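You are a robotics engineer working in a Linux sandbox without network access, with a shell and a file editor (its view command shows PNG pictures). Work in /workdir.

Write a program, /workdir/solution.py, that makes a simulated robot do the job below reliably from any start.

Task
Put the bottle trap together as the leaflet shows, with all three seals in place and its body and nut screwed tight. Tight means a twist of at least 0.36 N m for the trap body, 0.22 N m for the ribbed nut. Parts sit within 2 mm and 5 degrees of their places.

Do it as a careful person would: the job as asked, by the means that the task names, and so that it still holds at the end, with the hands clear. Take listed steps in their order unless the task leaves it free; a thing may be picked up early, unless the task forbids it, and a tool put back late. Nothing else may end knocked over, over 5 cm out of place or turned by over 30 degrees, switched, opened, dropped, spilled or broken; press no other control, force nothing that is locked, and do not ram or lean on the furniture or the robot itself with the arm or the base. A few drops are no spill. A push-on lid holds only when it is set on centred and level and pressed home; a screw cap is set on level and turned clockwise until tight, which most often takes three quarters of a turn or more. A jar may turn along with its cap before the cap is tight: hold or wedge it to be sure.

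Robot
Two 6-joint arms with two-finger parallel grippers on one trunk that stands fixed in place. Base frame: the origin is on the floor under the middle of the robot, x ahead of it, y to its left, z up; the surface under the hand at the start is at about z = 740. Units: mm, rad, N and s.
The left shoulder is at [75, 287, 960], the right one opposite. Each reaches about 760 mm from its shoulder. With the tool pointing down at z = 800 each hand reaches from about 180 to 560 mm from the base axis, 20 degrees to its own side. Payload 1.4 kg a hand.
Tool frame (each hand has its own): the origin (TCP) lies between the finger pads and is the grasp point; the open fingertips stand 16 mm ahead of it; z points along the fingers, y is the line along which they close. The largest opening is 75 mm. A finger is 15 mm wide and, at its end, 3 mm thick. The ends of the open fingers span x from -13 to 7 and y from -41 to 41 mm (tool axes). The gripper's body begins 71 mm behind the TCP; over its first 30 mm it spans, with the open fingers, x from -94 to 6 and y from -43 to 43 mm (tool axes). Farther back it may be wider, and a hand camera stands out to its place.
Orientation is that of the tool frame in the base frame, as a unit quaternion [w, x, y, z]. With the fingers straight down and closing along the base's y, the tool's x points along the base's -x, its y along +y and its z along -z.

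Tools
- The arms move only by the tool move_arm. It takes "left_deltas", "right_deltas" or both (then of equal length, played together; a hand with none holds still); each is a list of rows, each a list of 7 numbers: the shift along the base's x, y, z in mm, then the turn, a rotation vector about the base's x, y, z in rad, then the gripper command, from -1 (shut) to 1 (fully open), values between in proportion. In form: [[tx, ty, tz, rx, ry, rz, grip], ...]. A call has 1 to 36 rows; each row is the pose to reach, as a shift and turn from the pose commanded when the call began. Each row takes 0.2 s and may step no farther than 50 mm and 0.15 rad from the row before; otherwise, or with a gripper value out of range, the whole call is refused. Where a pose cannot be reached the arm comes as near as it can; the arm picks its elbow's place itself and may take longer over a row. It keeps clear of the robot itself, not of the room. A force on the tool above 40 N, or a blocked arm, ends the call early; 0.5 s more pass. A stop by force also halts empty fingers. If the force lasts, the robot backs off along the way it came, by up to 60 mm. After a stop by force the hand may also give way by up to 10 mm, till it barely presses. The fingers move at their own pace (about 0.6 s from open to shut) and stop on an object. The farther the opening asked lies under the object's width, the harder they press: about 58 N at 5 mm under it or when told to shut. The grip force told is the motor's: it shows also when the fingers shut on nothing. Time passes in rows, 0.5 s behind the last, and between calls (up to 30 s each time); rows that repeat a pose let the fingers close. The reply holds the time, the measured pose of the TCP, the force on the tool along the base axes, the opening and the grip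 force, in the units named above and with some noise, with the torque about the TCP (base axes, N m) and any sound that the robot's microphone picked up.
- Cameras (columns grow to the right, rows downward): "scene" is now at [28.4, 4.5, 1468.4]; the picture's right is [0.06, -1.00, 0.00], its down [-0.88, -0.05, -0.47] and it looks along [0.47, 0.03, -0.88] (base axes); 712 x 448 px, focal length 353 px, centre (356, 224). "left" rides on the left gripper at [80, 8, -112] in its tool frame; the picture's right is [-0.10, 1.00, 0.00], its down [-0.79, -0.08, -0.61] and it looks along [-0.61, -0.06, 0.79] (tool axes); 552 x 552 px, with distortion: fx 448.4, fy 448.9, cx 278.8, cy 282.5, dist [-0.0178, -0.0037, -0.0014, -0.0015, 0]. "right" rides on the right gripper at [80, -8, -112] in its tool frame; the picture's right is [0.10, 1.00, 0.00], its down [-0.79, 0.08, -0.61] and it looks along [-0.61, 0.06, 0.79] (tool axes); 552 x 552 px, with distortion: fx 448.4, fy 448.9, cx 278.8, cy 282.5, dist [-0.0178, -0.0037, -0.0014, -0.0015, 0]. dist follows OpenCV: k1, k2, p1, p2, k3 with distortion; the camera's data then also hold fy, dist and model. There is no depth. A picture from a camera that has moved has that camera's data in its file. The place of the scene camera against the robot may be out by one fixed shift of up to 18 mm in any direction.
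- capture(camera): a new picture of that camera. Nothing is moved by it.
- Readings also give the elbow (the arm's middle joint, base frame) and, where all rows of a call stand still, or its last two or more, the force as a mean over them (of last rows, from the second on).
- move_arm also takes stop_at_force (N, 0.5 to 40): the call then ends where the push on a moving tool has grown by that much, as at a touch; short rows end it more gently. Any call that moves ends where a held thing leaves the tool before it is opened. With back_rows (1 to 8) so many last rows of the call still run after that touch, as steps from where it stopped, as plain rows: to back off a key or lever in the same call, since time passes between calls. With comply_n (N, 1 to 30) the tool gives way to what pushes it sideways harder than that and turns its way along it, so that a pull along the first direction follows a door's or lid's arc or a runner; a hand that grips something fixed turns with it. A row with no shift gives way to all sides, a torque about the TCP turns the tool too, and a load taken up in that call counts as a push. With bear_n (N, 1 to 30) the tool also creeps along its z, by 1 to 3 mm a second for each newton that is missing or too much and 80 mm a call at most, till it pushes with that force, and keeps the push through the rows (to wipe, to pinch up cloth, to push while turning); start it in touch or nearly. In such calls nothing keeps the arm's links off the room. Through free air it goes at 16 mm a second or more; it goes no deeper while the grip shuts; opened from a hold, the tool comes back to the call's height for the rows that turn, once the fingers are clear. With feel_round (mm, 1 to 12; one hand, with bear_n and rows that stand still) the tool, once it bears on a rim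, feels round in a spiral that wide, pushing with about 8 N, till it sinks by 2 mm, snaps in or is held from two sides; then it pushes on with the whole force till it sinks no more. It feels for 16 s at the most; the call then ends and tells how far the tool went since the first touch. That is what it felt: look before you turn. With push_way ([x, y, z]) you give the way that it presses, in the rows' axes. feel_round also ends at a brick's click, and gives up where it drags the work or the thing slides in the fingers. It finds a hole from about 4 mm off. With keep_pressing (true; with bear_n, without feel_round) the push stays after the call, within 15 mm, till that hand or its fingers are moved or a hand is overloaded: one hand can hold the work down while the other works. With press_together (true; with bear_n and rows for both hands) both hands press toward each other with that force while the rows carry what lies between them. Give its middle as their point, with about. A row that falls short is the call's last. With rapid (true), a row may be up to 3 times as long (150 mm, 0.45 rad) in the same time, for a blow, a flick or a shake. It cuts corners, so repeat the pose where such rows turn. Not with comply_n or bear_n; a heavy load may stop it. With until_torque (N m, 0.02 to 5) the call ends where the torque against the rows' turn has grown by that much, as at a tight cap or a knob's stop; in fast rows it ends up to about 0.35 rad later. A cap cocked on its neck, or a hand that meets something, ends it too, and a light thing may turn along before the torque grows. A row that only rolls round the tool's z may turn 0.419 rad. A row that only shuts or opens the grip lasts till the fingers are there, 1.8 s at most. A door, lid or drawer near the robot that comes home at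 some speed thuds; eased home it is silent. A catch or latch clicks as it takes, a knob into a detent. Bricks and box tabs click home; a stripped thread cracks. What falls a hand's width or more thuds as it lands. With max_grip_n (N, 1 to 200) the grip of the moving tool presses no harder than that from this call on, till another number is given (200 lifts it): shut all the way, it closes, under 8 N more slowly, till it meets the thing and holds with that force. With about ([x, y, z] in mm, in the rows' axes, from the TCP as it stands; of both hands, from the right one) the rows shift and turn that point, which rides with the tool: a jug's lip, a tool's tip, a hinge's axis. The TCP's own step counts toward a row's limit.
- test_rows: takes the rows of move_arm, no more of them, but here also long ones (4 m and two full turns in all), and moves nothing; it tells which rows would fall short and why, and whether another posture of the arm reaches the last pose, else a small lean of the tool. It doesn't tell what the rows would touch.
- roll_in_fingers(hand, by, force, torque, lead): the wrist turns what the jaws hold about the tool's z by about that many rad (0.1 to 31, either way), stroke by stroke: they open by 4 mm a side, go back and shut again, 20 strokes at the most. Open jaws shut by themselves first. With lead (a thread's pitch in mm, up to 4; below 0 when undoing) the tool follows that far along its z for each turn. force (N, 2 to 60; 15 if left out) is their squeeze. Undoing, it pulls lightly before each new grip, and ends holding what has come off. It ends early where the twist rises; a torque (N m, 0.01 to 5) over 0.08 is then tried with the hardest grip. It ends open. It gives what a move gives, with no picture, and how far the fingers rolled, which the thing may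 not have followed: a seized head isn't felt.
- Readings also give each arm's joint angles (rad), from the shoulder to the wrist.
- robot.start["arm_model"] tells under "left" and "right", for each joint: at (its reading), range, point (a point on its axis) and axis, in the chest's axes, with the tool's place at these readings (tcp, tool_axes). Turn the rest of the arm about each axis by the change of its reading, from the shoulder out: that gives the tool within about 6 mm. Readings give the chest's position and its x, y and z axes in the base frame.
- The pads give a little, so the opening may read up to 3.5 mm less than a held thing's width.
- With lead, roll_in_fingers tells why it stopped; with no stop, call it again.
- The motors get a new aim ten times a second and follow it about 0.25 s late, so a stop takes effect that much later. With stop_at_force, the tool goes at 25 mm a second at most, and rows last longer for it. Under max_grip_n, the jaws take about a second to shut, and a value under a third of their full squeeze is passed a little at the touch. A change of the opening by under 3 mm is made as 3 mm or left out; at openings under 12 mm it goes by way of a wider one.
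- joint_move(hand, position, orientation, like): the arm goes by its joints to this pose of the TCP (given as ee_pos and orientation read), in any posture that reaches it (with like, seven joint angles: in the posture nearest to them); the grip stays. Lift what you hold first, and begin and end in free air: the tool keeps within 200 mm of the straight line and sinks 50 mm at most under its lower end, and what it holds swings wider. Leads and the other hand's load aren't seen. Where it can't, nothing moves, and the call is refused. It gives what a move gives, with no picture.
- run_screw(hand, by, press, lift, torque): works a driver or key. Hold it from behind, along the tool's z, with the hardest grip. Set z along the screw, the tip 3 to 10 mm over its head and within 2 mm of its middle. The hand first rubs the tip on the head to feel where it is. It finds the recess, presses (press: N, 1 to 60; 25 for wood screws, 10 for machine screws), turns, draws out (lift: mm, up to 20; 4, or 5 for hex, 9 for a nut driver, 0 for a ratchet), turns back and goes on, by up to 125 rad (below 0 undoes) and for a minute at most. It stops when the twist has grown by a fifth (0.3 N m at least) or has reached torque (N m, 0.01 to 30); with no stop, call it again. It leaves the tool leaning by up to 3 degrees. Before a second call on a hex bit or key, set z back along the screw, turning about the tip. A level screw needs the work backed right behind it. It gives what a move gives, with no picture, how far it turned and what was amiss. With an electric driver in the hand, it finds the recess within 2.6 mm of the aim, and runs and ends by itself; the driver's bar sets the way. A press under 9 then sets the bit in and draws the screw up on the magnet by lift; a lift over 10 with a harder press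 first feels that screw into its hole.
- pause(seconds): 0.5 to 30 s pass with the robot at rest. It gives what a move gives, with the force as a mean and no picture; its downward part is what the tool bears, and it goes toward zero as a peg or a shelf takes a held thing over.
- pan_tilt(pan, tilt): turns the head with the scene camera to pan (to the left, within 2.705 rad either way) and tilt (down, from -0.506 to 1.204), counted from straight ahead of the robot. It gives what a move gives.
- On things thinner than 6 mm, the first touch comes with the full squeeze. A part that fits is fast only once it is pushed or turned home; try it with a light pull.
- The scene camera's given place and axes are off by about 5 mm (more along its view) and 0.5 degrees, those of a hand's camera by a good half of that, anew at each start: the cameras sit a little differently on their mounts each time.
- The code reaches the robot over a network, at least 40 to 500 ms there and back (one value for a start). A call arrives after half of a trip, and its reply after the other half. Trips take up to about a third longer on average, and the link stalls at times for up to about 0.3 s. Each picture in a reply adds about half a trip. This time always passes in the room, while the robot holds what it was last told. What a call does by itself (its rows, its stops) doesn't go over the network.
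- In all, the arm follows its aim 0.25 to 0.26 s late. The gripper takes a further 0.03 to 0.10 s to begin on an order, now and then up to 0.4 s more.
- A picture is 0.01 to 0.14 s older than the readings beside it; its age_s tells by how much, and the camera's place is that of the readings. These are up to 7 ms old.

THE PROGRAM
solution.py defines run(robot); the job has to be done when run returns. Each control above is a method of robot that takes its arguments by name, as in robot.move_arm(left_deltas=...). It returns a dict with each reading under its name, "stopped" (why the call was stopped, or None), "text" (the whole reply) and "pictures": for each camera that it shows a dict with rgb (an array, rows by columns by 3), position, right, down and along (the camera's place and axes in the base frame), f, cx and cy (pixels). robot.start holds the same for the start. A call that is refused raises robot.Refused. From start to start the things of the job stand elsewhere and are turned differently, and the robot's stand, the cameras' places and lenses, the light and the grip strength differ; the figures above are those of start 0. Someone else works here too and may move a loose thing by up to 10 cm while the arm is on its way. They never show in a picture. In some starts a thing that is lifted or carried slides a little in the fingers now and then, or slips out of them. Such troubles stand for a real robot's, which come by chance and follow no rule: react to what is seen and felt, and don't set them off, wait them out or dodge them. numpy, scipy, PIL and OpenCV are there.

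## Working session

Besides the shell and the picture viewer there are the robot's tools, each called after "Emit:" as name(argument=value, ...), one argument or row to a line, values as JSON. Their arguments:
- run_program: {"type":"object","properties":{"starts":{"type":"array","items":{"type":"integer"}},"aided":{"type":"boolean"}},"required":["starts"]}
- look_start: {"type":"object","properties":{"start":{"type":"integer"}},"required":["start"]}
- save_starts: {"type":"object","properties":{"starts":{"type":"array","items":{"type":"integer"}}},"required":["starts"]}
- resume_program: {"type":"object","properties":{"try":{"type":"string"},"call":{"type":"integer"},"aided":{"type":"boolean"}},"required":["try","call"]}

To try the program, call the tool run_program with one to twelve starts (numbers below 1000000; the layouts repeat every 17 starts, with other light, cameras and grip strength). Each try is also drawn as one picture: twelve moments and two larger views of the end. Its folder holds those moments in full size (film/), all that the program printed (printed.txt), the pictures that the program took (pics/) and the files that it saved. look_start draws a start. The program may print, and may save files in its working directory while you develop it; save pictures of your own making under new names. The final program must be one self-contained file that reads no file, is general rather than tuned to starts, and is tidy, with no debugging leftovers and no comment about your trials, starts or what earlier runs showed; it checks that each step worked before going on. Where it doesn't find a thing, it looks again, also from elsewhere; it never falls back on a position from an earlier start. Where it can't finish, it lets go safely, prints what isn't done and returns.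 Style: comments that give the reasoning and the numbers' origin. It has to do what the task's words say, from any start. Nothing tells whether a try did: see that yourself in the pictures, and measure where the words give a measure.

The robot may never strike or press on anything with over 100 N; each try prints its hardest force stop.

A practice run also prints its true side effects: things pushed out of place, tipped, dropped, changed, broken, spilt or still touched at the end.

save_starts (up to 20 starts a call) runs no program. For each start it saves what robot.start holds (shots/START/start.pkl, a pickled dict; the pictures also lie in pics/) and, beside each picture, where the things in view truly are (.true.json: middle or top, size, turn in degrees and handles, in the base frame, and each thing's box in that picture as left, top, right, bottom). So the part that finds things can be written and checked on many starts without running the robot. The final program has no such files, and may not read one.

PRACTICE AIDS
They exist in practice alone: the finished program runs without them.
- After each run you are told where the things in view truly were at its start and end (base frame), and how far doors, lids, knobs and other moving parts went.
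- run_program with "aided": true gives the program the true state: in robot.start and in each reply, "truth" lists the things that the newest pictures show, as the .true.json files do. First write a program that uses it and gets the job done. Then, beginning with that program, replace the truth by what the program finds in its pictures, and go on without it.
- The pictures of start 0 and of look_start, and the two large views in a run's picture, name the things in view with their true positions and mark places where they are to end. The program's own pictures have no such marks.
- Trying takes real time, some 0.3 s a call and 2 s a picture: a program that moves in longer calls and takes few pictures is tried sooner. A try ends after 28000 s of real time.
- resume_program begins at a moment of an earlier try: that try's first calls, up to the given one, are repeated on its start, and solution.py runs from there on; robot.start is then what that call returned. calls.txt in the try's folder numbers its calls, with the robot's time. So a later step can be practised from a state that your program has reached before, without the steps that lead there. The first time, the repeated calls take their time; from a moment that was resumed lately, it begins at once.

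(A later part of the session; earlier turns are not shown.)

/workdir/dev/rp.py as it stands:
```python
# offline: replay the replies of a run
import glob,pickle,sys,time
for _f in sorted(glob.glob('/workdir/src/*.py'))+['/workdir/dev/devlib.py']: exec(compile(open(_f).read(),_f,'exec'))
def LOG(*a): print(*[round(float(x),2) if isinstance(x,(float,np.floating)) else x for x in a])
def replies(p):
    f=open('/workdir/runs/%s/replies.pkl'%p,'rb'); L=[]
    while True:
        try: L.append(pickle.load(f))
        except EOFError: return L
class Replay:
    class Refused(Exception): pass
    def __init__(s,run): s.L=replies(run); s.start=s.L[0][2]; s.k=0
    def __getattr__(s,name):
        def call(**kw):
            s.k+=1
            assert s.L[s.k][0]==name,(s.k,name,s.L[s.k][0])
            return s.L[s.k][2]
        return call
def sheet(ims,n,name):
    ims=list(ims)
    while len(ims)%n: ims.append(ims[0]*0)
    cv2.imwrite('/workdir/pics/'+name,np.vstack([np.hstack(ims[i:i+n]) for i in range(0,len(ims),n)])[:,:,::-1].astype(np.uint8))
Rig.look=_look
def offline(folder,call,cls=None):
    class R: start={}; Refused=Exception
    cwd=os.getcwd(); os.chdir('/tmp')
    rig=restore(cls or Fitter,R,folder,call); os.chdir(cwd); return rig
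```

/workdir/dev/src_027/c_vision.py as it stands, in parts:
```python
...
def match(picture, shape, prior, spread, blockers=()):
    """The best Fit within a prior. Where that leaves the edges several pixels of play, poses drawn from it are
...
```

```bash
cd /workdir; cut -c1-260 runs/028_start4/log.txt | grep -v "snapshot\|CHECKPOINT"
```

```text
[5 6/25] found seal 0.85 [-113.9  -50.5   10.6] [-0.1  0.  10. ] [(0.55, 'body'), (0.54, 'tube'), (0.45, 'body')]
[7 15/37] found body 0.66 [-223.2  -73.    28.6] [ 9.6  2.8 -0.4] [(0.54, 'tube'), (0.44, 'body'), (0.41, 'tube')]
[9 22/46] found tube 0.57 [-203.9  117.3   48.5] [-0.1 -0.1 10. ] [(0.37, 'nut'), (0.36, 'tube'), (0.34, 'tube')]
[11 27/56] found washer 0.9 [197.8 -47.9   7.4] [-0.   0.2 10. ] [(0.87, 'cone'), (0.7, 'nut'), (0.65, 'pipe')]
[11 27/56] found cone 0.87 [106.9 -47.5   8.5] [-0.2  0.1 10. ] [(0.7, 'nut'), (0.65, 'pipe'), (0.57, 'cup')]
[16 42/72] found pipe 0.65 [ 21.4 -89.4  39.9] [-0.1  0.  10. ] [(0.61, 'nut'), (0.59, 'cup'), (0.37, 'nut')]
[16 42/72] found nut 0.61 [ 136.5 -126.1    8.1] [-0.  0. 10.] [(0.59, 'cup'), (0.37, 'nut'), (0.31, 'nut')]
[18 47/75] found cup 0.62 [18.3 65.8 24.9] [-0.1 -0.  10. ] []
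[18 47/76] site [421.4 107.1 750. ] 23.86 1.0 1.48
[18 47/76] plan cup 1.0 left tilt 15.0
[20 51/80] close in cup 0.6
[22 53/82] close in cup 0.58
[24 57/84] clasp cup 58.5 15.7
[26 58/88] held cup 0.55 [-1.1  1.  -0.2  0.1  0.2  0.2]
[26 58/88] carry cup 1.0
[34 68/100] set down cup 0.59 [-0.2 -1.1 -0.7  0.1 -0.1 40.2]
[34 68/100] TRUTH cup [412, 113, 777] t0 @34; seal [410, 199, 761] t0 @34; tube [583, 277, 798] t0 @34; cone [394, -21, 763] t0 @34; pipe [360, 66, 791] t0 @34; washer [387, -110, 761] t0 @34; body [391, 322, 776] t93 @34; nut [316, -46, 759] t0 @34;
[34 68/101] plan seal 1.0 left tilt 0.0
[36 73/105] close in seal 0.8
[38 75/107] close in seal 0.79
[42 82/112] clasp seal 2.9 18.2
[44 83/115] held seal 0.79 [ 0.1 -0.   1.8  0.2  1.3 -0. ]
[44 83/115] carry seal 1.0
[48 91/128] looks [('cup', [0.61, 0.5]), ('seal', [0.7, 0.71])]
[48 91/128] align seal [ 1.8 -0.6 48.5] [ 1.8 -0.6] [-0.2  0.7]
[55 99/141] looks [('cup', [0.6, 0.49]), ('seal', [0.7, 0.77])]
[55 99/141] align seal [-1.4  0.6 32.5] [-1.5  0.6] [ 0.5 -0.3]
[58 101/145] looks [('cup', [0.6, 0.41]), ('seal', [0.74, 0.81])]
[58 101/145] align seal [-0.5 -0.3 31.3] [-0.5 -0.3] [ 0.3 -0.3]
[59 103/146] lower seal 31.13 [-0.9 -0.4 31.8] [ 3.3 -2.  -0.2]
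[64 107/152] looks [('cup', [0.65, 0.64]), ('seal', [0.62, 0.89])]
[64 107/152] seat seal 0.89 [-0.1  0.5 -0.4] [-1.2 -0.7]
[64 107/152] TRUTH cup [412, 113, 777] t0 @64; seal [412, 113, 794] t0 @64; tube [583, 277, 798] t0 @64; cone [394, -21, 763] t0 @64; pipe [360, 66, 791] t0 @64; washer [387, -110, 761] t0 @64; body [391, 322, 776] t93 @64; nut [316, -46, 759] t0 @64;
[64 107/152] plan body 0.33 left tilt 75.0
[66 111/155] close in body 0.63
[68 113/157] close in body 0.65
[72 119/161] clasp body 43.8 52.6
[74 120/164] held body 0.58 [ 0.4  1.7  1.2 -0.2  0.3  0.2]
[74 120/164] carry body 1.0
[78 128/174] looks [('cup', [0.69, None]), ('body', [0.61, 0.47])]
[78 128/174] align body [ 0.   0.1 86.9] [-0.5 -1.6] [0.8 2.3]
[85 136/186] looks [('cup', [0.72, None]), ('body', [0.64, 0.49])]
[85 136/186] align body [-0.8  1.3 69.9] [-0.8  1.7] [ 0.  -0.5]
[89 140/191] looks [('cup', [0.65, None]), ('body', [0.64, 0.48])]
[89 140/191] align body [ 0.5 -0.2 72.2] [ 1.  -0.4] [-0.6  0.3]
[93 142/195] looks [('cup', [0.64, None]), ('body', [0.65, 0.51])]
[93 142/195] align body [ 0.   0.8 72.1] [-0.3  1. ] [ 0.5 -0.3]
[100 150/204] looks [('cup', [0.64, None]), ('body', [0.63, 0.47])]
[100 150/204] align body [-0.2 -0.6 72.7] [ 0.  -0.6] [-0.3  0. ]
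[101 152/206] lower body 64.3 [-0.4 -1.  66.3] [-0.4  0.2 -3.7]
[106 156/212] looks [('cup', [0.75, None]), ('body', [0.63, 0.56])]
[106 156/212] seat body 0.63 [1.1 0.5 0.4] [-0.7 -0.8]
[106 156/212] TRUTH cup [413, 110, 777] t0 @106; seal [412, 110, 794] t0 @106; tube [583, 277, 798] t0 @106; cone [394, -21, 763] t0 @106; pipe [360, 66, 791] t0 @106; washer [387, -110, 761] t0 @106; body [421, 121, 842] t0 @106; nut [316, -46, 759] t0 @106;
[109 165/217] close in body 0.66
[111 167/220] close in body 0.62
[113 171/222] clasp body 43.8 53.2
[119 188/249] lifted body 42 0.44 0.21
[119 188/249] TRUTH cup [409, 111, 793] t1 @119; seal [410, 111, 809] t1 @119; tube [583, 277, 798] t0 @119; cone [394, -21, 763] t0 @119; pipe [360, 66, 791] t0 @119; washer [387, -110, 761] t0 @119; body [397, 111, 858] t1 @119; nut [316, -46, 759] t0 @119;
[121 202/271] station 2.56 [377.5 -35.6 927.9] [-0.6  0.6  0.5] 1.6
[123 205/277] close in cup 0.84
[125 207/282] close in cup 0.75
[128 212/291] clasp cup 54.3 53.4
[131 225/310] wind 238.35 0.06 0.1
[135 227/316] looks [('cup', [0.66, 0.63]), ('body', [0.57, 0.46])]
[137 238/327] clasp body 43.6 52.9
[140 250/347] wind 239.5 0.05 0.07
[144 252/354] looks [('cup', [0.67, 0.55]), ('body', [0.0, 0.55])]
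[146 262/368] clasp body 43.8 53.1
   TEXT 148 ['stopped in row 16 (left hand): the torque grew by the amount asked; the commanded pose is now the measured one']
[149 274/394] wind 207.41 0.37 0.4
[150 275/395] wind 210.85 0.53 0.6
[151 276/397] wind 211.99 0.6 0.69
[155 281/403] tight body [-0.  -0.2 58.9]
[157 281/406] looks [('cup', [0.82, 0.51]), ('body', [0.51, 0.42])]
[157 281/406] TRUTH cup [368, -24, 926] t63 @157; seal [358, -14, 933] t63 @157; tube [583, 277, 798] t0 @157; cone [394, -21, 763] t0 @157; pipe [360, 66, 791] t0 @157; washer [387, -110, 761] t0 @157; body [337, 24, 947] t63 @157; nut [316, -46, 759] t0 @157
[157 281/407] site [461.5 254.3 750. ] 77.85 1.0 1.65
[157 281/407] carry body 1.0
[165 293/424] set down body 0.5 [  1.5  -1.8   1.4   0.   -0.6 119.3]
[165 293/424] TRUTH cup [456, 259, 777] t0 @165; seal [455, 259, 794] t0 @165; tube [583, 277, 798] t0 @165; cone [394, -21, 763] t0 @165; pipe [360, 66, 791] t0 @165; washer [387, -110, 761] t0 @165; body [451, 271, 836] t0 @165; nut [316, -46, 759] t0 @165;
[165 293/424] plan tube 1.0 left tilt 30.0
[167 297/427] close in tube 0.7
[169 299/429] close in tube 0.66
[172 304/433] clasp tube 36.5 25.7
[174 306/435] held tube 0.58 [ 1.  -0.3 -1.  -0.   0.  -1.3]
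[174 306/435] carry tube 1.0
[178 312/446] looks [('body', [0.62, None]), ('tube', [0.72, 0.59])]
[178 312/446] align tube [  0.3   1.3 110.2] [0.5 1.5] [-0.2 -0.1]
[182 316/452] looks [('body', [0.65, None]), ('tube', [0.69, 0.6])]
[182 316/452] align tube [-0.2  1.1 94.2] [-0.2  1.5] [ 0.  -0.4]
[185 318/456] looks [('body', [0.66, None]), ('tube', [0.69, 0.6])]
[185 318/456] align tube [-0.3  0.5 94.1] [-0.3  0.7] [ 0.1 -0.3]
[186 321/458] lower tube 81.5 [-0.   0.2 84. ] [0.3 0.3 0.7]
[188 321/460] looks [('body', [0.66, 0.67]), ('tube', [0.67, 0.59])]
[188 321/460] align tube [ 0.6  0.2 84. ] [0.8 0.3] [-0.3 -0.1]
[195 328/470] looks [('body', [0.67, 0.68]), ('tube', [0.69, 0.57])]
[195 328/470] align tube [-0.5 -0.5 77.6] [-0.7 -0.7] [0.3 0.1]
[199 331/475] looks [('body', [0.66, 0.67]), ('tube', [0.68, 0.59])]
[199 331/475] align tube [-0.   0.2 78.7] [-0.1  0.5] [ 0.1 -0.4]
[200 334/477] lower tube 65.2 [ 1.2 -0.4 66.6] [-0.4 -0.3 -0.2]
[201 337/482] lower tube 1.16 [0.7 0.2 1.5] [-0.5  0.4  1.4]
[206 341/488] looks [('body', [0.63, 0.7]), ('tube', [0.54, 0.0])]
[206 341/488] seat tube 0.54 [-2.3  2.   4.3] [-2.6  1.1]
[206 341/488] TRUTH cup [456, 259, 777] t0 @206; seal [455, 259, 794] t0 @206; tube [455, 259, 825] t0 @206; cone [394, -21, 763] t0 @206; pipe [360, 66, 791] t0 @206; washer [387, -110, 761] t0 @206; body [451, 271, 836] t0 @206; nut [316, -46, 759] t0 @206;
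[206 341/489] plan cone 1.0 left tilt 15.0
[209 349/493] close in cone 0.91
[211 351/495] close in cone 0.9
[214 356/499] clasp cone 4.2 22.3
[216 358/502] held cone 0.87 [-1.1  0.4 -1.4 -1.6  0.5  0.1]
[216 358/502] carry cone 1.0
[220 365/512] looks [('body', [0.68, 0.56]), ('cone', [0.78, 0.87])]
[220 365/512] align cone [ 1.3 -0.6 63.6] [ 1.3 -0.6] [-1.2 -0.1]
[227 373/521] looks [('body', [0.65, 0.48]), ('cone', [0.86, 0.87])]
[227 373/521] align cone [-0.8 -0.4 49.8] [-0.8 -0.4] [-0.1 -0.2]
[231 377/527] looks [('body', [0.66, 0.46]), ('cone', [0.84, 0.88])]
[231 377/527] align cone [ 0.1 -0.7 49.1] [ 0.1 -0.6] [-0.1 -0.1]
[232 379/528] lower cone 41.38 [ 0.1 -0.4 42.8] [ 0.2 -0.7  0.7]
[237 383/534] looks [('body', [0.63, 0.58]), ('cone', [0.92, 0.91])]
[237 383/534] seat cone 0.92 [-0.  -0.1 -0.2] [ 0.3 -0.4]
[237 383/534] TRUTH cup [456, 259, 777] t0 @237; seal [455, 259, 794] t0 @237; tube [455, 259, 825] t0 @237; cone [455, 259, 877] t0 @237; pipe [360, 66, 791] t0 @237; washer [387, -110, 761] t0 @237; body [451, 271, 836] t0 @237; nut [316, -46, 759] t0 @237;
[237 383/534] plan nut 1.0 left tilt 15.0
[240 391/538] close in nut 0.63
[242 393/541] close in nut 0.62
[244 397/543] clasp nut 52.8 26.2
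[246 398/546] held nut 0.64 [ 0.2  0.1 -1.   0.1 -0.7 -1.4]
[246 398/546] carry nut 1.0
[250 406/556] looks [('body', [0.58, 0.58]), ('nut', [0.68, 0.53])]
[250 406/556] align nut [-0.8  0.2 73.6] [-0.8  0.2] [-0.1  0.5]
[253 408/561] looks [('body', [0.61, 0.63]), ('nut', [0.62, 0.59])]
[253 408/561] align nut [-0.6  0.8 58.6] [-0.6  0.8] [0.  0.3]
[259 414/570] looks [('body', [0.61, 0.65]), ('nut', [0.56, 0.58])]
[259 414/570] align nut [ 0.7 -0.3 59. ] [ 0.7 -0.2] [-0.  -0.6]
[260 417/572] lower nut 46.98 [-0.  -0.5 49.9] [0.5 0.2 1.1]
[265 421/579] looks [('body', [0.63, 0.63]), ('nut', [0.63, 0.5])]
[265 421/579] seat nut 0.63 [0.2 0.4 0.5] [-0.3 -0.5]
[265 421/579] TRUTH cup [456, 259, 777] t0 @265; seal [455, 259, 794] t0 @265; tube [455, 259, 825] t0 @265; cone [455, 259, 877] t0 @265; pipe [360, 66, 791] t0 @265; washer [387, -110, 761] t0 @265; body [451, 271, 836] t0 @265; nut [456, 259, 882] t0 @265;
[268 429/586] close in nut 0.55
[270 432/588] close in nut 0.49
[272 435/592] clasp nut 53.0 52.9
[278 453/630] lifted nut 42 0.36 0.22
[279 453/633] outlet [ 9.   9.2  8.8  8.4  7.8  7.9  6.7  6.3  6.4  5.9  6.6  6.9  7.6  7.9 11.9  9.7 10.1 10.   8.9  8.8  8.4  8.2  9.   9.1]
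[279 453/633] TRUTH cup [455, 260, 792] t0 @279; seal [454, 260, 809] t0 @279; tube [455, 260, 840] t0 @279; cone [454, 259, 893] t0 @279; pipe [360, 66, 791] t0 @279; washer [387, -110, 761] t0 @279; body [455, 272, 852] t0 @279; nut [455, 259, 896] t0 @279;
[281 468/660] station 2.53 [378.3 -75.1 925.6] [-0.4  0.8  0.5] 1.6
[283 471/666] close in cup 0.79
[286 474/673] close in cup 0.71
[288 478/680] clasp cup 54.8 53.2
[291 492/709] wind 237.2 0.04 0.08
[295 494/717] looks [('cup', [0.64, None]), ('nut', [None, 0.49])]
[297 504/734] clasp nut 52.8 52.7
[300 515/759] wind 234.91 0.05 0.09
[304 517/765] looks [('cup', [0.64, 0.65]), ('nut', [None, 0.5])]
[306 527/780] clasp nut 52.6 53.2
   TEXT 308 ['stopped in row 20 (left hand): the torque grew by the amount asked; the commanded pose is now the measured one']
[309 539/807] wind 231.47 0.37 0.42
[310 540/808] wind 232.62 0.43 0.45
[314 545/816] tight nut [ 0.1 -0.2 36.7]
[316 545/820] looks [('cup', [0.79, 0.67]), ('nut', [None, 0.5])]
[316 545/820] TRUTH cup [371, -61, 919] t61 @316; seal [365, -48, 928] t61 @316; tube [350, -25, 942] t61 @316; cone [326, 14, 967] t61 @316; pipe [360, 66, 791] t0 @316; washer [387, -110, 761] t0 @316; body [343, -24, 959] t61 @316; nut [327, 12, 967] t61 @3
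[316 545/821] site [472.3 135.3 750. ] 81.22 0.66 2.05
[316 545/821] carry nut 0.66
[324 563/851] set down nut 0.59 [  0.1   0.8   0.5   0.3  -0.6 164.7]
[324 563/851] TRUTH cup [466, 140, 777] t0 @324; seal [465, 139, 794] t0 @324; tube [466, 140, 825] t0 @324; cone [466, 140, 877] t0 @324; pipe [360, 66, 791] t0 @324; washer [387, -110, 761] t0 @324; body [453, 142, 836] t0 @324; nut [466, 140, 875] t0 @324;
[324 563/851] plan pipe 1.0 left tilt 30.0
[326 568/855] close in pipe 0.66
[328 570/857] close in pipe 0.64
[330 574/859] clasp pipe 46.6 31.6
[332 575/862] held pipe 0.55 [ 0.3  0.  -1.5  0.  -0.5 -9.1]
[332 575/862] carry pipe 1.0
[336 581/870] looks [('body', [0.58, None]), ('pipe', [0.72, 0.58])]
[336 581/870] align pipe [  0.   -1.1 109.4] [ 0.4 -0.9] [-0.5 -0.3]
[343 589/879] looks [('body', [0.61, None]), ('pipe', [0.62, 0.58])]
[343 589/879] align pipe [ 1.  -1.  93.6] [ 1.2 -1. ] [-0.4  0.1]
[346 591/883] looks [('body', [0.61, None]), ('pipe', [0.62, 0.59])]
[346 591/883] align pipe [ 0.7 -0.7 93.4] [ 0.9 -0.6] [-0.3 -0.1]
[353 598/891] looks [('body', [0.59, None]), ('pipe', [0.61, 0.59])]
[353 598/891] align pipe [-0.4  0.  93.8] [-0.4  0.2] [ 0.  -0.2]
[354 601/893] lower pipe 81.0 [-0.2  0.6 82.8] [0.1 0.  1. ]
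[355 602/896] lower pipe 68.7 [ 0.   0.2 71. ] [ 0.1 -0.2  0.2]
[360 606/901] looks [('body', [0.6, None]), ('pipe', [0.67, 0.61])]
[360 606/901] seat pipe 0.67 [-0.4 -1.3 -0.4] [ 0.3 -0.1]
[360 606/901] TRUTH cup [466, 140, 777] t0 @360; seal [465, 139, 794] t0 @360; tube [466, 140, 825] t0 @360; cone [466, 140, 877] t0 @360; pipe [466, 140, 906] t0 @360; washer [387, -110, 761] t0 @360; body [453, 142, 836] t0 @360; nut [466, 140, 875] t0 @360;
[360 606/901] plan washer 1.0 left tilt 30.0
[363 613/905] close in washer 0.9
[365 615/907] close in washer 0.85
[370 623/912] clasp washer 4.8 22.7
[372 625/915] held washer 0.87 [-0.4  1.  -1.3  0.3 -0.2  0.1]
[372 625/915] carry washer 1.0
[376 633/924] looks [('pipe', [0.63, 0.6]), ('washer', [0.76, 0.82])]
[376 633/924] align washer [ 2.7 -2.8 64.6] [ 2.7 -2.8] [ 0.2 -0.4]
[383 641/932] looks [('pipe', [0.64, 0.61]), ('washer', [0.79, 0.8])]
[383 641/932] align washer [ 0.2  0.3 49.6] [0.2 0.3] [-0.3 -0.5]
[384 643/934] lower washer 43.42 [ 0.  -0.3 43.7] [-4.9  3.1 -1.2]
[389 647/939] looks [('pipe', [0.68, 0.54]), ('washer', [0.75, 0.79])]
[389 647/939] seat washer 0.79 [-0.6  0.5  0.2] [-0.1  0.5]
[389 647/939] TRUTH cup [466, 140, 777] t0 @389; seal [465, 139, 794] t0 @389; tube [466, 140, 825] t0 @389; cone [466, 140, 877] t0 @389; pipe [466, 140, 906] t0 @389; washer [465, 140, 944] t0 @389; body [453, 142, 836] t0 @389; nut [466, 140, 875] t0 @389;
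[390 652/941] END [] MEM 272.72 CPU 90.81
```

View /workdir/runs/028_start4/film.png

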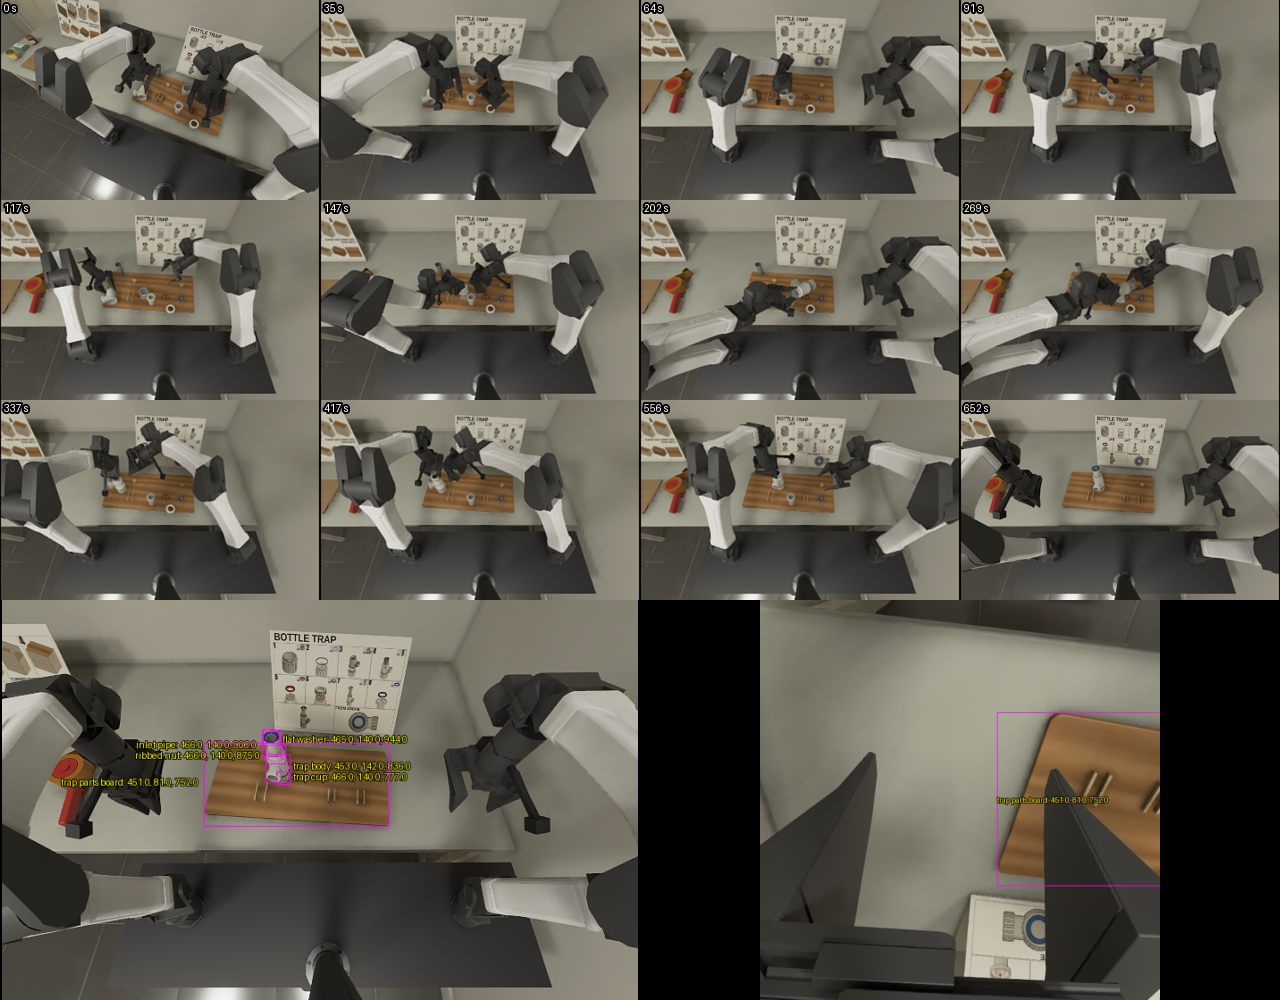

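```bash
cd /workdir && cat > dev/lg.sh <<'E'
#!/bin/bash
# lg.sh run from to
awk -v a=${2:-0} -v b=${3:-9999} '{ if (match($0,/^\[[0-9]+/)) n=substr($0,2,RLENGTH-1)+0; if (n>=a && n<=b) print }' /workdir/runs/$1/log.txt | grep -v "CHECKPOINT" | cut -c1-${4:-250}
E
chmod +x dev/lg.sh; dev/lg.sh 028_start1 20 72; echo; dev/lg.sh 028_start2 20 106; cat dev/ov.py dev/pics.py
```

```text
[20 59/90] close in cup 0.57
[22 64/93] clasp cup 58.6 16.8
[24 66/97] held cup 0.5 [ 0.2 -0.3  3.  -0.4 -0.3 -3.1]
[24 66/97] carry cup 1.0
[32 78/110] set down cup 0.66 [ -0.   -0.   -0.3   0.4   0.1 -16.5]
[32 78/110] TRUTH cup [354, -12, 777] t0 @32; seal [283, 85, 761] t0 @32; tube [234, -38, 798] t0 @32; cone [307, -134, 763] t0 @32; pipe [436, -248, 791] t0 @32; washer [317, -224, 761] t0 @32; body [404, 124, 779] t93 @32; nut [264, -293, 759] t0 @
[32 78/111] plan seal 1.0 right tilt 0.0
[34 82/114] close in seal 0.87
[36 85/118] close in seal 0.88
[38 91/121] clasp seal 2.8 21.7
[40 92/125] held seal 0.92 [ 0.3  0.9  2.8 -0.   4.1 -0.1]
[40 92/125] carry seal 1.0
[44 100/139] looks [('cup', [0.64, 0.59]), ('seal', [0.78, 0.81])]
[44 100/139] align seal [-4.1  1.8 46.1] [-4.1  1.8] [-0.3  0.2]
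[49 108/150] looks [('cup', [0.63, 0.62]), ('seal', [0.87, 0.82])]
[49 108/150] align seal [ 0.3 -0.2 34. ] [ 0.3 -0.2] [ 0.1 -0.2]
[50 112/152] lower seal 31.39 [ 0.6 -0.4 32.1] [0.3 0.2 2.6]
[55 117/161] looks [('cup', [0.63, 0.66]), ('seal', [0.89, 0.71])]
[55 117/161] seat seal 0.89 [ 0.4 -0.8  5.8] [  6.8 -10.4]
[55 117/161] TROUBLE the seal is not on its seat
[55 117/161] TRUTH cup [354, -12, 777] t0 @55; seal [354, -14, 800] t13 @55; tube [234, -38, 798] t0 @55; cone [307, -134, 763] t0 @55; pipe [436, -248, 791] t0 @55; washer [317, -224, 761] t0 @55; body [404, 124, 779] t93 @55; nut [264, -293, 759] t
[56 121/164] plan seal 1.0 right tilt 0.0
[58 126/168] close in seal 0.86
[60 129/171] close in seal 0.86
[62 135/175] clasp seal 4.2 21.5
[64 136/179] held seal 0.75 [-0.   1.6 -2.   7.1 -4.9  0.3]
[64 136/179] carry seal 1.0
[68 146/194] looks [('cup', [0.0, 0.0]), ('seal', [0.0, 0.0])]
[69 150/196] TROUBLE the cup is not where it was
[69 150/196] TRUTH cup [353, -12, 796] t4 @69; seal [354, -11, 828] t9 @69; tube [234, -38, 798] t0 @69; cone [307, -134, 763] t0 @69; pipe [436, -248, 791] t0 @69; washer [317, -224, 761] t0 @69; body [404, 124, 779] t93 @69; nut [264, -293, 759] t0

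[21 60/96] snapshot [-360.2 -192.3   15. ] 370 4 left
[23 64/100] snapshot [281.9 204.2  15. ] 370 1 right
[25 68/105] snapshot [361.5  43.7  15. ] 370 0 right
[27 72/109] snapshot [-279.3 -112.4   15. ] 370 183 left
[29 76/114] snapshot [-118.6   46.7   15. ] 370 144 left
[31 81/121] snapshot [281.2 124.7  15. ] 370 87 right
[33 85/126] snapshot [-278.9  128.    15. ] 370 54 left
[35 89/131] snapshot [ 80.8 125.8  15. ] 370 32 left
[37 93/136] snapshot [  79. -154.   15.] 370 13 left
[39 96/139] snapshot [321.2 204.8  15. ] 370 7 right
[41 101/144] snapshot [-359.   168.7   15. ] 370 4 left
[43 105/149] snapshot [ 319.4 -115.3   15. ] 370 2 right
[45 109/154] snapshot [ 41.5 206.3  15. ] 370 0 left
[47 113/158] snapshot [-20.  130.2  25.6] 260 0 left
[47 113/160] found body 0.63 [-20.1 130.4  25.7] [-9.2 -3.9  0. ] [(0.38, 'body'), (0.32, 'body'), (0.32, 'body')]
[47 113/162] site [388.4  48.  750. ] 50.51 1.0 2.06
[47 113/162] plan cup 1.0 left tilt 0.0
[49 120/168] close in cup 0.58
[51 122/170] close in cup 0.53
[53 126/174] clasp cup 59.1 16.8
[55 128/177] held cup 0.52 [ 1.1 -1.1  1.6 -0.1 -0.2  4.5]
[55 128/177] carry cup 1.0
   TEXT 56 ['stopped in row 6 (left hand): the held thing left the tool; the commanded pose is now the measured one']
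[56 131/179] TROUBLE a part slipped out of the fingers
[56 131/179] TRUTH cup [331, 119, 777] t0 @56; seal [317, 254, 761] t0 @56; tube [405, 174, 798] t0 @56; cone [294, 35, 763] t0 @56; pipe [392, -138, 791] t0 @56; washer [285, -54, 761] t0 @56; body [491, 130, 773] t90 @56; nut [370, 330, 759] t0 @56
[60 137/183] snapshot [ 75.9 -35.1  15. ] 370 43 left
[62 143/188] snapshot [ 17.8 -20.4  23.5] 260 9 left
[62 143/189] found cup 0.67 [ 18.1 -22.3  25.4] [ 0.   0.1 10. ] [(0.5, 'cup')]
[62 143/189] TRUTH cup [331, 119, 777] t0 @62; seal [317, 254, 761] t0 @62; tube [405, 174, 798] t0 @62; cone [294, 35, 763] t0 @62; pipe [392, -138, 791] t0 @62; washer [285, -54, 761] t0 @62; body [491, 130, 773] t90 @62; nut [370, 330, 759] t0 @62
[62 143/191] site [388.4  48.  750. ] 50.51 1.0 2.06
[62 143/191] plan cup 1.0 left tilt 0.0
[64 148/195] close in cup 0.56
[66 151/197] close in cup 0.53
[68 155/200] clasp cup 58.8 16.0
[70 156/202] held cup 0.49 [-0.4 -0.9  1.1 -0.1 -0.1  5.8]
[70 156/202] carry cup 1.0
[78 166/214] set down cup 0.57 [-1.3  1.4 -0.5 -0.1 -0.4  5.5]
[78 166/214] TRUTH cup [395, 52, 777] t0 @78; seal [317, 254, 761] t0 @78; tube [405, 174, 798] t0 @78; cone [294, 35, 763] t0 @78; pipe [392, -138, 791] t0 @78; washer [285, -54, 761] t0 @78; body [491, 130, 773] t90 @78; nut [370, 330, 759] t0 @78;
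[78 166/215] plan seal 1.0 left tilt 15.0
[80 173/219] close in seal 0.92
[82 175/221] close in seal 0.91
[86 182/225] clasp seal 2.8 17.3
[88 183/228] held seal 0.9 [ 0.3 -0.5  1.8  1.3  2.5 -0.2]
[88 183/228] carry seal 1.0
[91 190/240] looks [('cup', [None, 0.68]), ('seal', [None, 0.85])]
[91 190/240] align seal [-1.2  0.6 47.7] [-1.2  0.6] [0.1 0.3]
[98 200/252] looks [('cup', [None, 0.6]), ('seal', [None, 0.9])]
[98 200/252] align seal [-0.5 -0.3 32.9] [-0.5 -0.3] [-0.2  0.1]
[99 202/254] lower seal 31.43 [-0.   1.2 31.7] [-4.4  5.2  0.2]
   TEXT 102 ['left hand out of reach, approached as far as the arm can: row 4 (row 4: the arm would meet the other arm; short by 4.0 mm and 0.0 rad)']
[102 205/257] TROUBLE out of reach
[102 205/257] TRUTH cup [395, 52, 777] t0 @102; seal [395, 52, 794] t0 @102; tube [405, 174, 798] t0 @102; cone [294, 35, 763] t0 @102; pipe [392, -138, 791] t0 @102; washer [285, -54, 761] t0 @102; body [491, 130, 773] t90 @102; nut [370, 330, 759] 
[103 206/258] plan seal 1.0 left tilt 0.0
[105 209/260] close in seal 0.0
[105 209/260] TROUBLE the seal is not where it was
[105 209/260] TRUTH cup [395, 52, 777] t0 @105; seal [395, 52, 794] t0 @105; tube [405, 174, 798] t0 @105; cone [294, 35, 763] t0 @105; pipe [392, -138, 791] t0 @105; washer [285, -54, 761] t0 @105; body [491, 130, 773] t90 @105; nut [370, 330, 759] 
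import sys,cv2,numpy as np
# ov.py run n1 n2 ... [crop] : sheet of overlays
run=sys.argv[1]; ims=[]
for a in sys.argv[2:]:
    n,*c=a.split(':'); im=cv2.imread(f'/workdir/runs/{run}/o{int(n):03d}.jpg')
    if c:
        x,y,w=map(int,c[0].split(',')); im=im[y:y+w,x:x+w]
    im=cv2.resize(im,(500,500),interpolation=cv2.INTER_AREA); cv2.putText(im,n,(5,20),0,.7,(0,255,255),2); ims.append(im)
while len(ims)%3 and len(ims)>3: ims.append(ims[0]*0)
cv2.imwrite('/workdir/pics/a.png',np.vstack([np.hstack(ims[i:i+3]) for i in range(0,len(ims),3)]))
exec(open('/workdir/dev/rp.py').read())
# pics.py size run:n,n,n ...
S=int(sys.argv[1]); ims=[]
for a in sys.argv[2:]:
    run,ns=a.split(':'); L=replies(run); off=int(open(f'/workdir/runs/{run}/off').read()) if os.path.exists(f'/workdir/runs/{run}/off') else 0
    for n in map(int,ns.split(',')):
        p=list(L[n-off][2]['pictures'].values())[0]['rgb'].astype(np.float32)
        im=cv2.resize(np.clip(p*170/np.percentile(p,90),0,255).astype(np.uint8),(S,S),interpolation=cv2.INTER_AREA)
        cv2.putText(im,str(n),(5,20),0,.7,(255,255,0),2); ims.append(im)
sheet(ims,min(len(ims),1500//S),'a.png')
```

```bash
cd /workdir && dev/lg.sh 028_start9 10 36 200 | grep -v snapshot; echo ...;  dev/lg.sh 028_start9 226 250 200; echo; dev/lg.sh 028_start5 38 60 200; echo ...; dev/lg.sh 028_start5 165 310 200 | grep -v "looks"
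```

```text
[11 28/57] found cone 0.87 [106.  -47.9   7.7] [-0.3 -0.1 10. ] [(0.87, 'washer'), (0.58, 'tube'), (0.35, 'nut')]
[11 28/57] found washer 0.87 [196.2 -48.4   7.7] [-0.   0.2 10. ] [(0.58, 'tube'), (0.35, 'nut'), (0.34, 'pipe')]
[14 36/64] found tube 0.72 [-48.2 -29.3  49.9] [-0.1 -0.  10. ] [(0.71, 'nut'), (0.38, 'nut'), (0.32, 'pipe')]
[14 36/64] found nut 0.71 [ 53.5 213.3   7.4] [ 4.8 -0.9  8.7] [(0.38, 'nut')]
[18 43/72] found pipe 0.62 [254.9  66.9  41.1] [ 0.4  0.1 10. ] [(0.45, 'pipe')]
[18 43/73] site [349.  -53.2 750. ] 34.82 1.0 1.82
[18 43/74] plan cup 1.0 left tilt 0.0
[20 49/78] close in cup 0.0
[20 49/78] TROUBLE the cup is not where it was
[20 49/78] TRUTH cup [455, 150, 777] t0 @20; seal [371, 85, 761] t0 @20; tube [399, 20, 798] t0 @20; cone [392, -135, 763] t0 @20; pipe [524, -272, 791] t0 @20; washer [400, -224, 761] t0 @20; body [3
[23 54/82] found cup 0.79 [-172.4   41.2   24.6] [-0.  0. 10.] [(0.52, 'cup')]
[23 54/82] TRUTH cup [455, 150, 777] t0 @23; seal [371, 85, 761] t0 @23; tube [399, 20, 798] t0 @23; cone [392, -135, 763] t0 @23; pipe [524, -272, 791] t0 @23; washer [400, -224, 761] t0 @23; body [3
[23 54/85] site [349.  -53.2 750. ] 34.82 1.0 1.82
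[23 54/85] plan cup 1.0 left tilt 0.0
[25 58/89] close in cup 0.58
[27 61/92] close in cup 0.52
[29 66/95] clasp cup 58.8 16.0
[31 68/98] held cup 0.5 [ 0.2  0.   2.  -0.  -0.2 -1.9]
[31 68/98] carry cup 1.0
...
[229 450/582] looks [('body', [0.61, 0.52]), ('cone', [0.85, 0.87])]
[229 450/582] seat cone 0.87 [-0.7  0.3 -0.2] [0.6 0.3]
[229 450/582] TRUTH cup [351, -52, 777] t0 @229; seal [351, -53, 794] t0 @229; tube [351, -52, 825] t0 @229; cone [351, -52, 877] t0 @229; pipe [524, -272, 791] t0 @229; washer [400, -224, 761] t0 @22
[229 450/583] plan nut 1.0 right tilt 60.0
[231 456/586] close in nut 0.68
[233 458/588] close in nut 0.69
[235 464/591] clasp nut 0.0 1.7
[236 465/592] TROUBLE the fingers missed the nut
[236 465/592] TRUTH cup [351, -52, 777] t0 @236; seal [351, -53, 794] t0 @236; tube [351, -52, 825] t0 @236; cone [351, -52, 877] t0 @236; pipe [524, -272, 791] t0 @236; washer [400, -224, 761] t0 @23
[237 467/594] plan nut 0.75 right tilt 60.0
[239 471/597] close in nut 0.72
[239 471/597] TROUBLE a straight move leaves the reach of the arm
[239 471/597] TRUTH cup [351, -52, 777] t0 @239; seal [351, -53, 794] t0 @239; tube [351, -52, 825] t0 @239; cone [351, -52, 877] t0 @239; pipe [524, -272, 791] t0 @239; washer [400, -224, 761] t0 @23
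[240 473/599] plan nut 0.45 right tilt 75.0
[242 475/601] close in nut 0.4
[244 478/603] close in nut 0.75
[247 485/606] clasp nut 0.0 11.7
[248 486/607] TROUBLE the fingers missed the nut
[248 486/607] TRUTH cup [351, -52, 777] t0 @248; seal [351, -53, 794] t0 @248; tube [351, -52, 825] t0 @248; cone [351, -52, 877] t0 @248; pipe [524, -272, 791] t0 @248; washer [400, -224, 761] t0 @24
[249 491/610] END ['nut', 'pipe', 'washer'] MEM 322.82 CPU 62.89

[40 87/118] close in seal 0.86
[42 89/121] close in seal 0.84
[48 98/129] clasp seal 1.5 19.5
[49 100/130] TROUBLE the fingers missed the seal
[49 100/130] TRUTH cup [326, 187, 777] t0 @49; seal [355, 74, 761] t0 @49; tube [473, 304, 757] t88 @49; cone [366, -146, 763] t0 @49; pipe [322, -51, 791] t0 @49; washer [370, -236, 761] t0 @49; body
[50 101/131] plan seal 1.0 left tilt 0.0
[52 103/134] close in seal 0.92
[54 105/136] close in seal 0.91
[56 109/140] clasp seal 3.0 28.8
[58 110/142] held seal 0.9 [ 0.2 -0.5  3.1  0.4  2.3  0.2]
[58 110/142] carry seal 1.0
...
[165 314/430] clasp body 43.8 58.3
   TEXT 166 ['stopped in row 2 (left hand): the torque grew by the amount asked; the commanded pose is now the measured one']
[167 316/434] wind 8.02 0.63 0.7
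[171 321/441] tight body [-0.1 -0.4 59.4]
[173 321/445] TRUTH cup [416, -74, 893] t62 @173; seal [405, -64, 900] t62 @173; tube [473, 304, 757] t88 @173; cone [366, -146, 763] t0 @173; pipe [322, -51, 791] t0 @173; washer [370, -236, 761] t0 
[173 321/445] site [323.9 143.  750. ] 140.42 1.0 2.02
[173 321/445] carry body 1.0
[181 334/462] set down body 0.62 [ -1.4   1.1   3.2   0.4  -0.1 -13.9]
[181 334/462] TRUTH cup [322, 139, 777] t0 @181; seal [321, 139, 794] t0 @181; tube [473, 304, 757] t88 @181; cone [366, -146, 763] t0 @181; pipe [322, -51, 791] t0 @181; washer [370, -236, 761] t0 @1
[181 334/462] plan tube 0.85 left tilt 60.0
[183 337/464] close in tube 0.79
[185 339/466] close in tube 0.77
[187 343/468] clasp tube 36.2 27.2
[189 344/471] held tube 0.74 [ 0.4 -0.1 -1.4 -0.  -0.5 -0.7]
[189 344/471] carry tube 0.78
[193 353/481] align tube [  1.3  -0.1 111.2] [ 1.4 -0.2] [-0.1  0.1]
[197 357/487] align tube [ 0.  -0.6 94.5] [-0.5 -1. ] [0.6 0.4]
[200 359/490] align tube [-0.3 -0.2 94.1] [-0.6 -0.5] [0.3 0.3]
[201 361/492] lower tube 81.5 [-1.2  0.9 81.9] [-0.2  0.9 -1.1]
[203 361/494] align tube [-0.5  1.5 82. ] [-0.8  2. ] [ 0.3 -0.6]
[207 364/499] align tube [ 0.5  0.4 77.2] [0.6 0.5] [-0.1 -0.1]
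[208 367/501] lower tube 65.2 [ 2.6 -3.9 73.2] [-2.6  0.7  2.4]
[211 368/505] align tube [ 0.1 -0.9 79.6] [-0.1 -0.8] [ 0.3 -0.2]
[212 371/508] lower tube 65.2 [ 2.7 -2.6 72.8] [0.  0.4 3.6]
[215 372/512] align tube [-1.4  0.3 76.6] [-1.8  0.6] [ 0.5 -0.4]
[222 379/521] align tube [-1.   0.8 76.8] [-1.4  0.8] [0.4 0. ]
[228 385/528] align tube [-0.3  0.3 77.4] [-0.5  0.4] [ 0.3 -0.1]
[229 388/530] lower tube 65.2 [ 3.4 -3.1 72.6] [0.6 0.8 3.4]
[231 391/534] TROUBLE the tube does not go in
[231 391/534] TRUTH cup [322, 138, 777] t0 @231; seal [321, 139, 794] t0 @231; tube [319, 138, 946] t0 @231; cone [366, -146, 763] t0 @231; pipe [322, -51, 791] t0 @231; washer [370, -236, 761] t0 @23
[232 392/535] carry tube 0.94
[236 395/541] align tube [  0.5   1.7 110.5] [0.3 1.3] [0.2 0.4]
[243 403/549] align tube [-1.1  0.4 94.4] [-1.5  0.5] [ 0.5 -0.1]
[249 409/557] align tube [-0.  -0.7 93. ] [-0.3 -0.9] [0.4 0.2]
[255 415/564] align tube [-1.1 -0.8 94.1] [-1.5 -1. ] [0.5 0.3]
[258 417/567] align tube [-0.8 -0.2 93.7] [-1.2 -0.5] [0.4 0.4]
[261 419/571] align tube [-0.   0.3 95.2] [0.  0.2] [-0.1  0.1]
[262 421/573] lower tube 81.5 [-0.7 -0.6 79.2] [0.  1.  0.3]
[264 421/575] align tube [-0.2 -0.  79.6] [-0.2  0.2] [-0.1 -0.2]
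[265 424/578] lower tube 65.2 [ 4.2 -3.2 73.5] [0.  0.3 3.2]
[268 425/584] align tube [-0.6 -0.5 76.6] [-0.9 -0.2] [ 0.3 -0.3]
[271 427/588] align tube [ 0.1  0.2 78.1] [0.2 0. ] [-0.1  0.2]
[272 429/590] lower tube 65.2 [ 2.9 -3.1 72.7] [0.6 0.5 3.5]
[275 430/595] align tube [-0.3 -0.4 78. ] [-0.4 -0.5] [0.1 0.2]
[276 433/598] lower tube 65.2 [ 4.3 -1.6 72.7] [-0.2 -1.1  1.1]
[278 436/603] TROUBLE the tube does not go in
[278 436/603] TRUTH cup [322, 138, 777] t0 @278; seal [321, 138, 794] t0 @278; tube [318, 137, 946] t0 @278; cone [366, -146, 763] t0 @278; pipe [322, -51, 791] t0 @278; washer [370, -236, 761] t0 @27
[279 438/604] carry tube 1.0
[283 440/609] align tube [ -0.3   3.2 110.4] [-0.6  3.2] [ 0.3 -0. ]
[287 444/615] align tube [-0.3 -0.2 94.7] [-0.7 -0.2] [0.4 0. ]
[288 447/617] lower tube 81.5 [ 0.5  1.  81.1] [-0.6 -0.3  3. ]
[290 447/620] align tube [ 0.6 -0.1 81.2] [ 0.1 -0.1] [0.5 0. ]
[297 454/630] align tube [-1.3  0.6 76.7] [-1.5  0.5] [0.2 0.1]
[302 459/637] align tube [-0.2  0.5 77.5] [-0.4  0.6] [ 0.3 -0.1]
[303 461/639] lower tube 65.2 [-0.5  1.  67.1] [0.  0.8 0.9]
[304 465/644] lower tube -0.28 [-0.4  0.2  0.2] [0.2 1.  2.1]
[309 469/651] wide tube 0.35 0.65 [ 1.3 15.4 -2.1 -2.9  8.1 -0.4]
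[309 469/651] seat tube 0.65 [-11.1  10.4   5.3] [0.4 1.5]
[309 469/651] TROUBLE the tube is not on its seat
[309 469/651] TRUTH cup [321, 137, 777] t0 @309; seal [321, 138, 794] t0 @309; tube [321, 138, 825] t0 @309; cone [366, -146, 763] t0 @309; pipe [322, -51, 791] t0 @309; washer [370, -236, 761] t0 @30
[310 473/653] END ['tube', 'cone', 'nut', 'pipe', 'washer'] MEM 280.63 CPU 69.98
```

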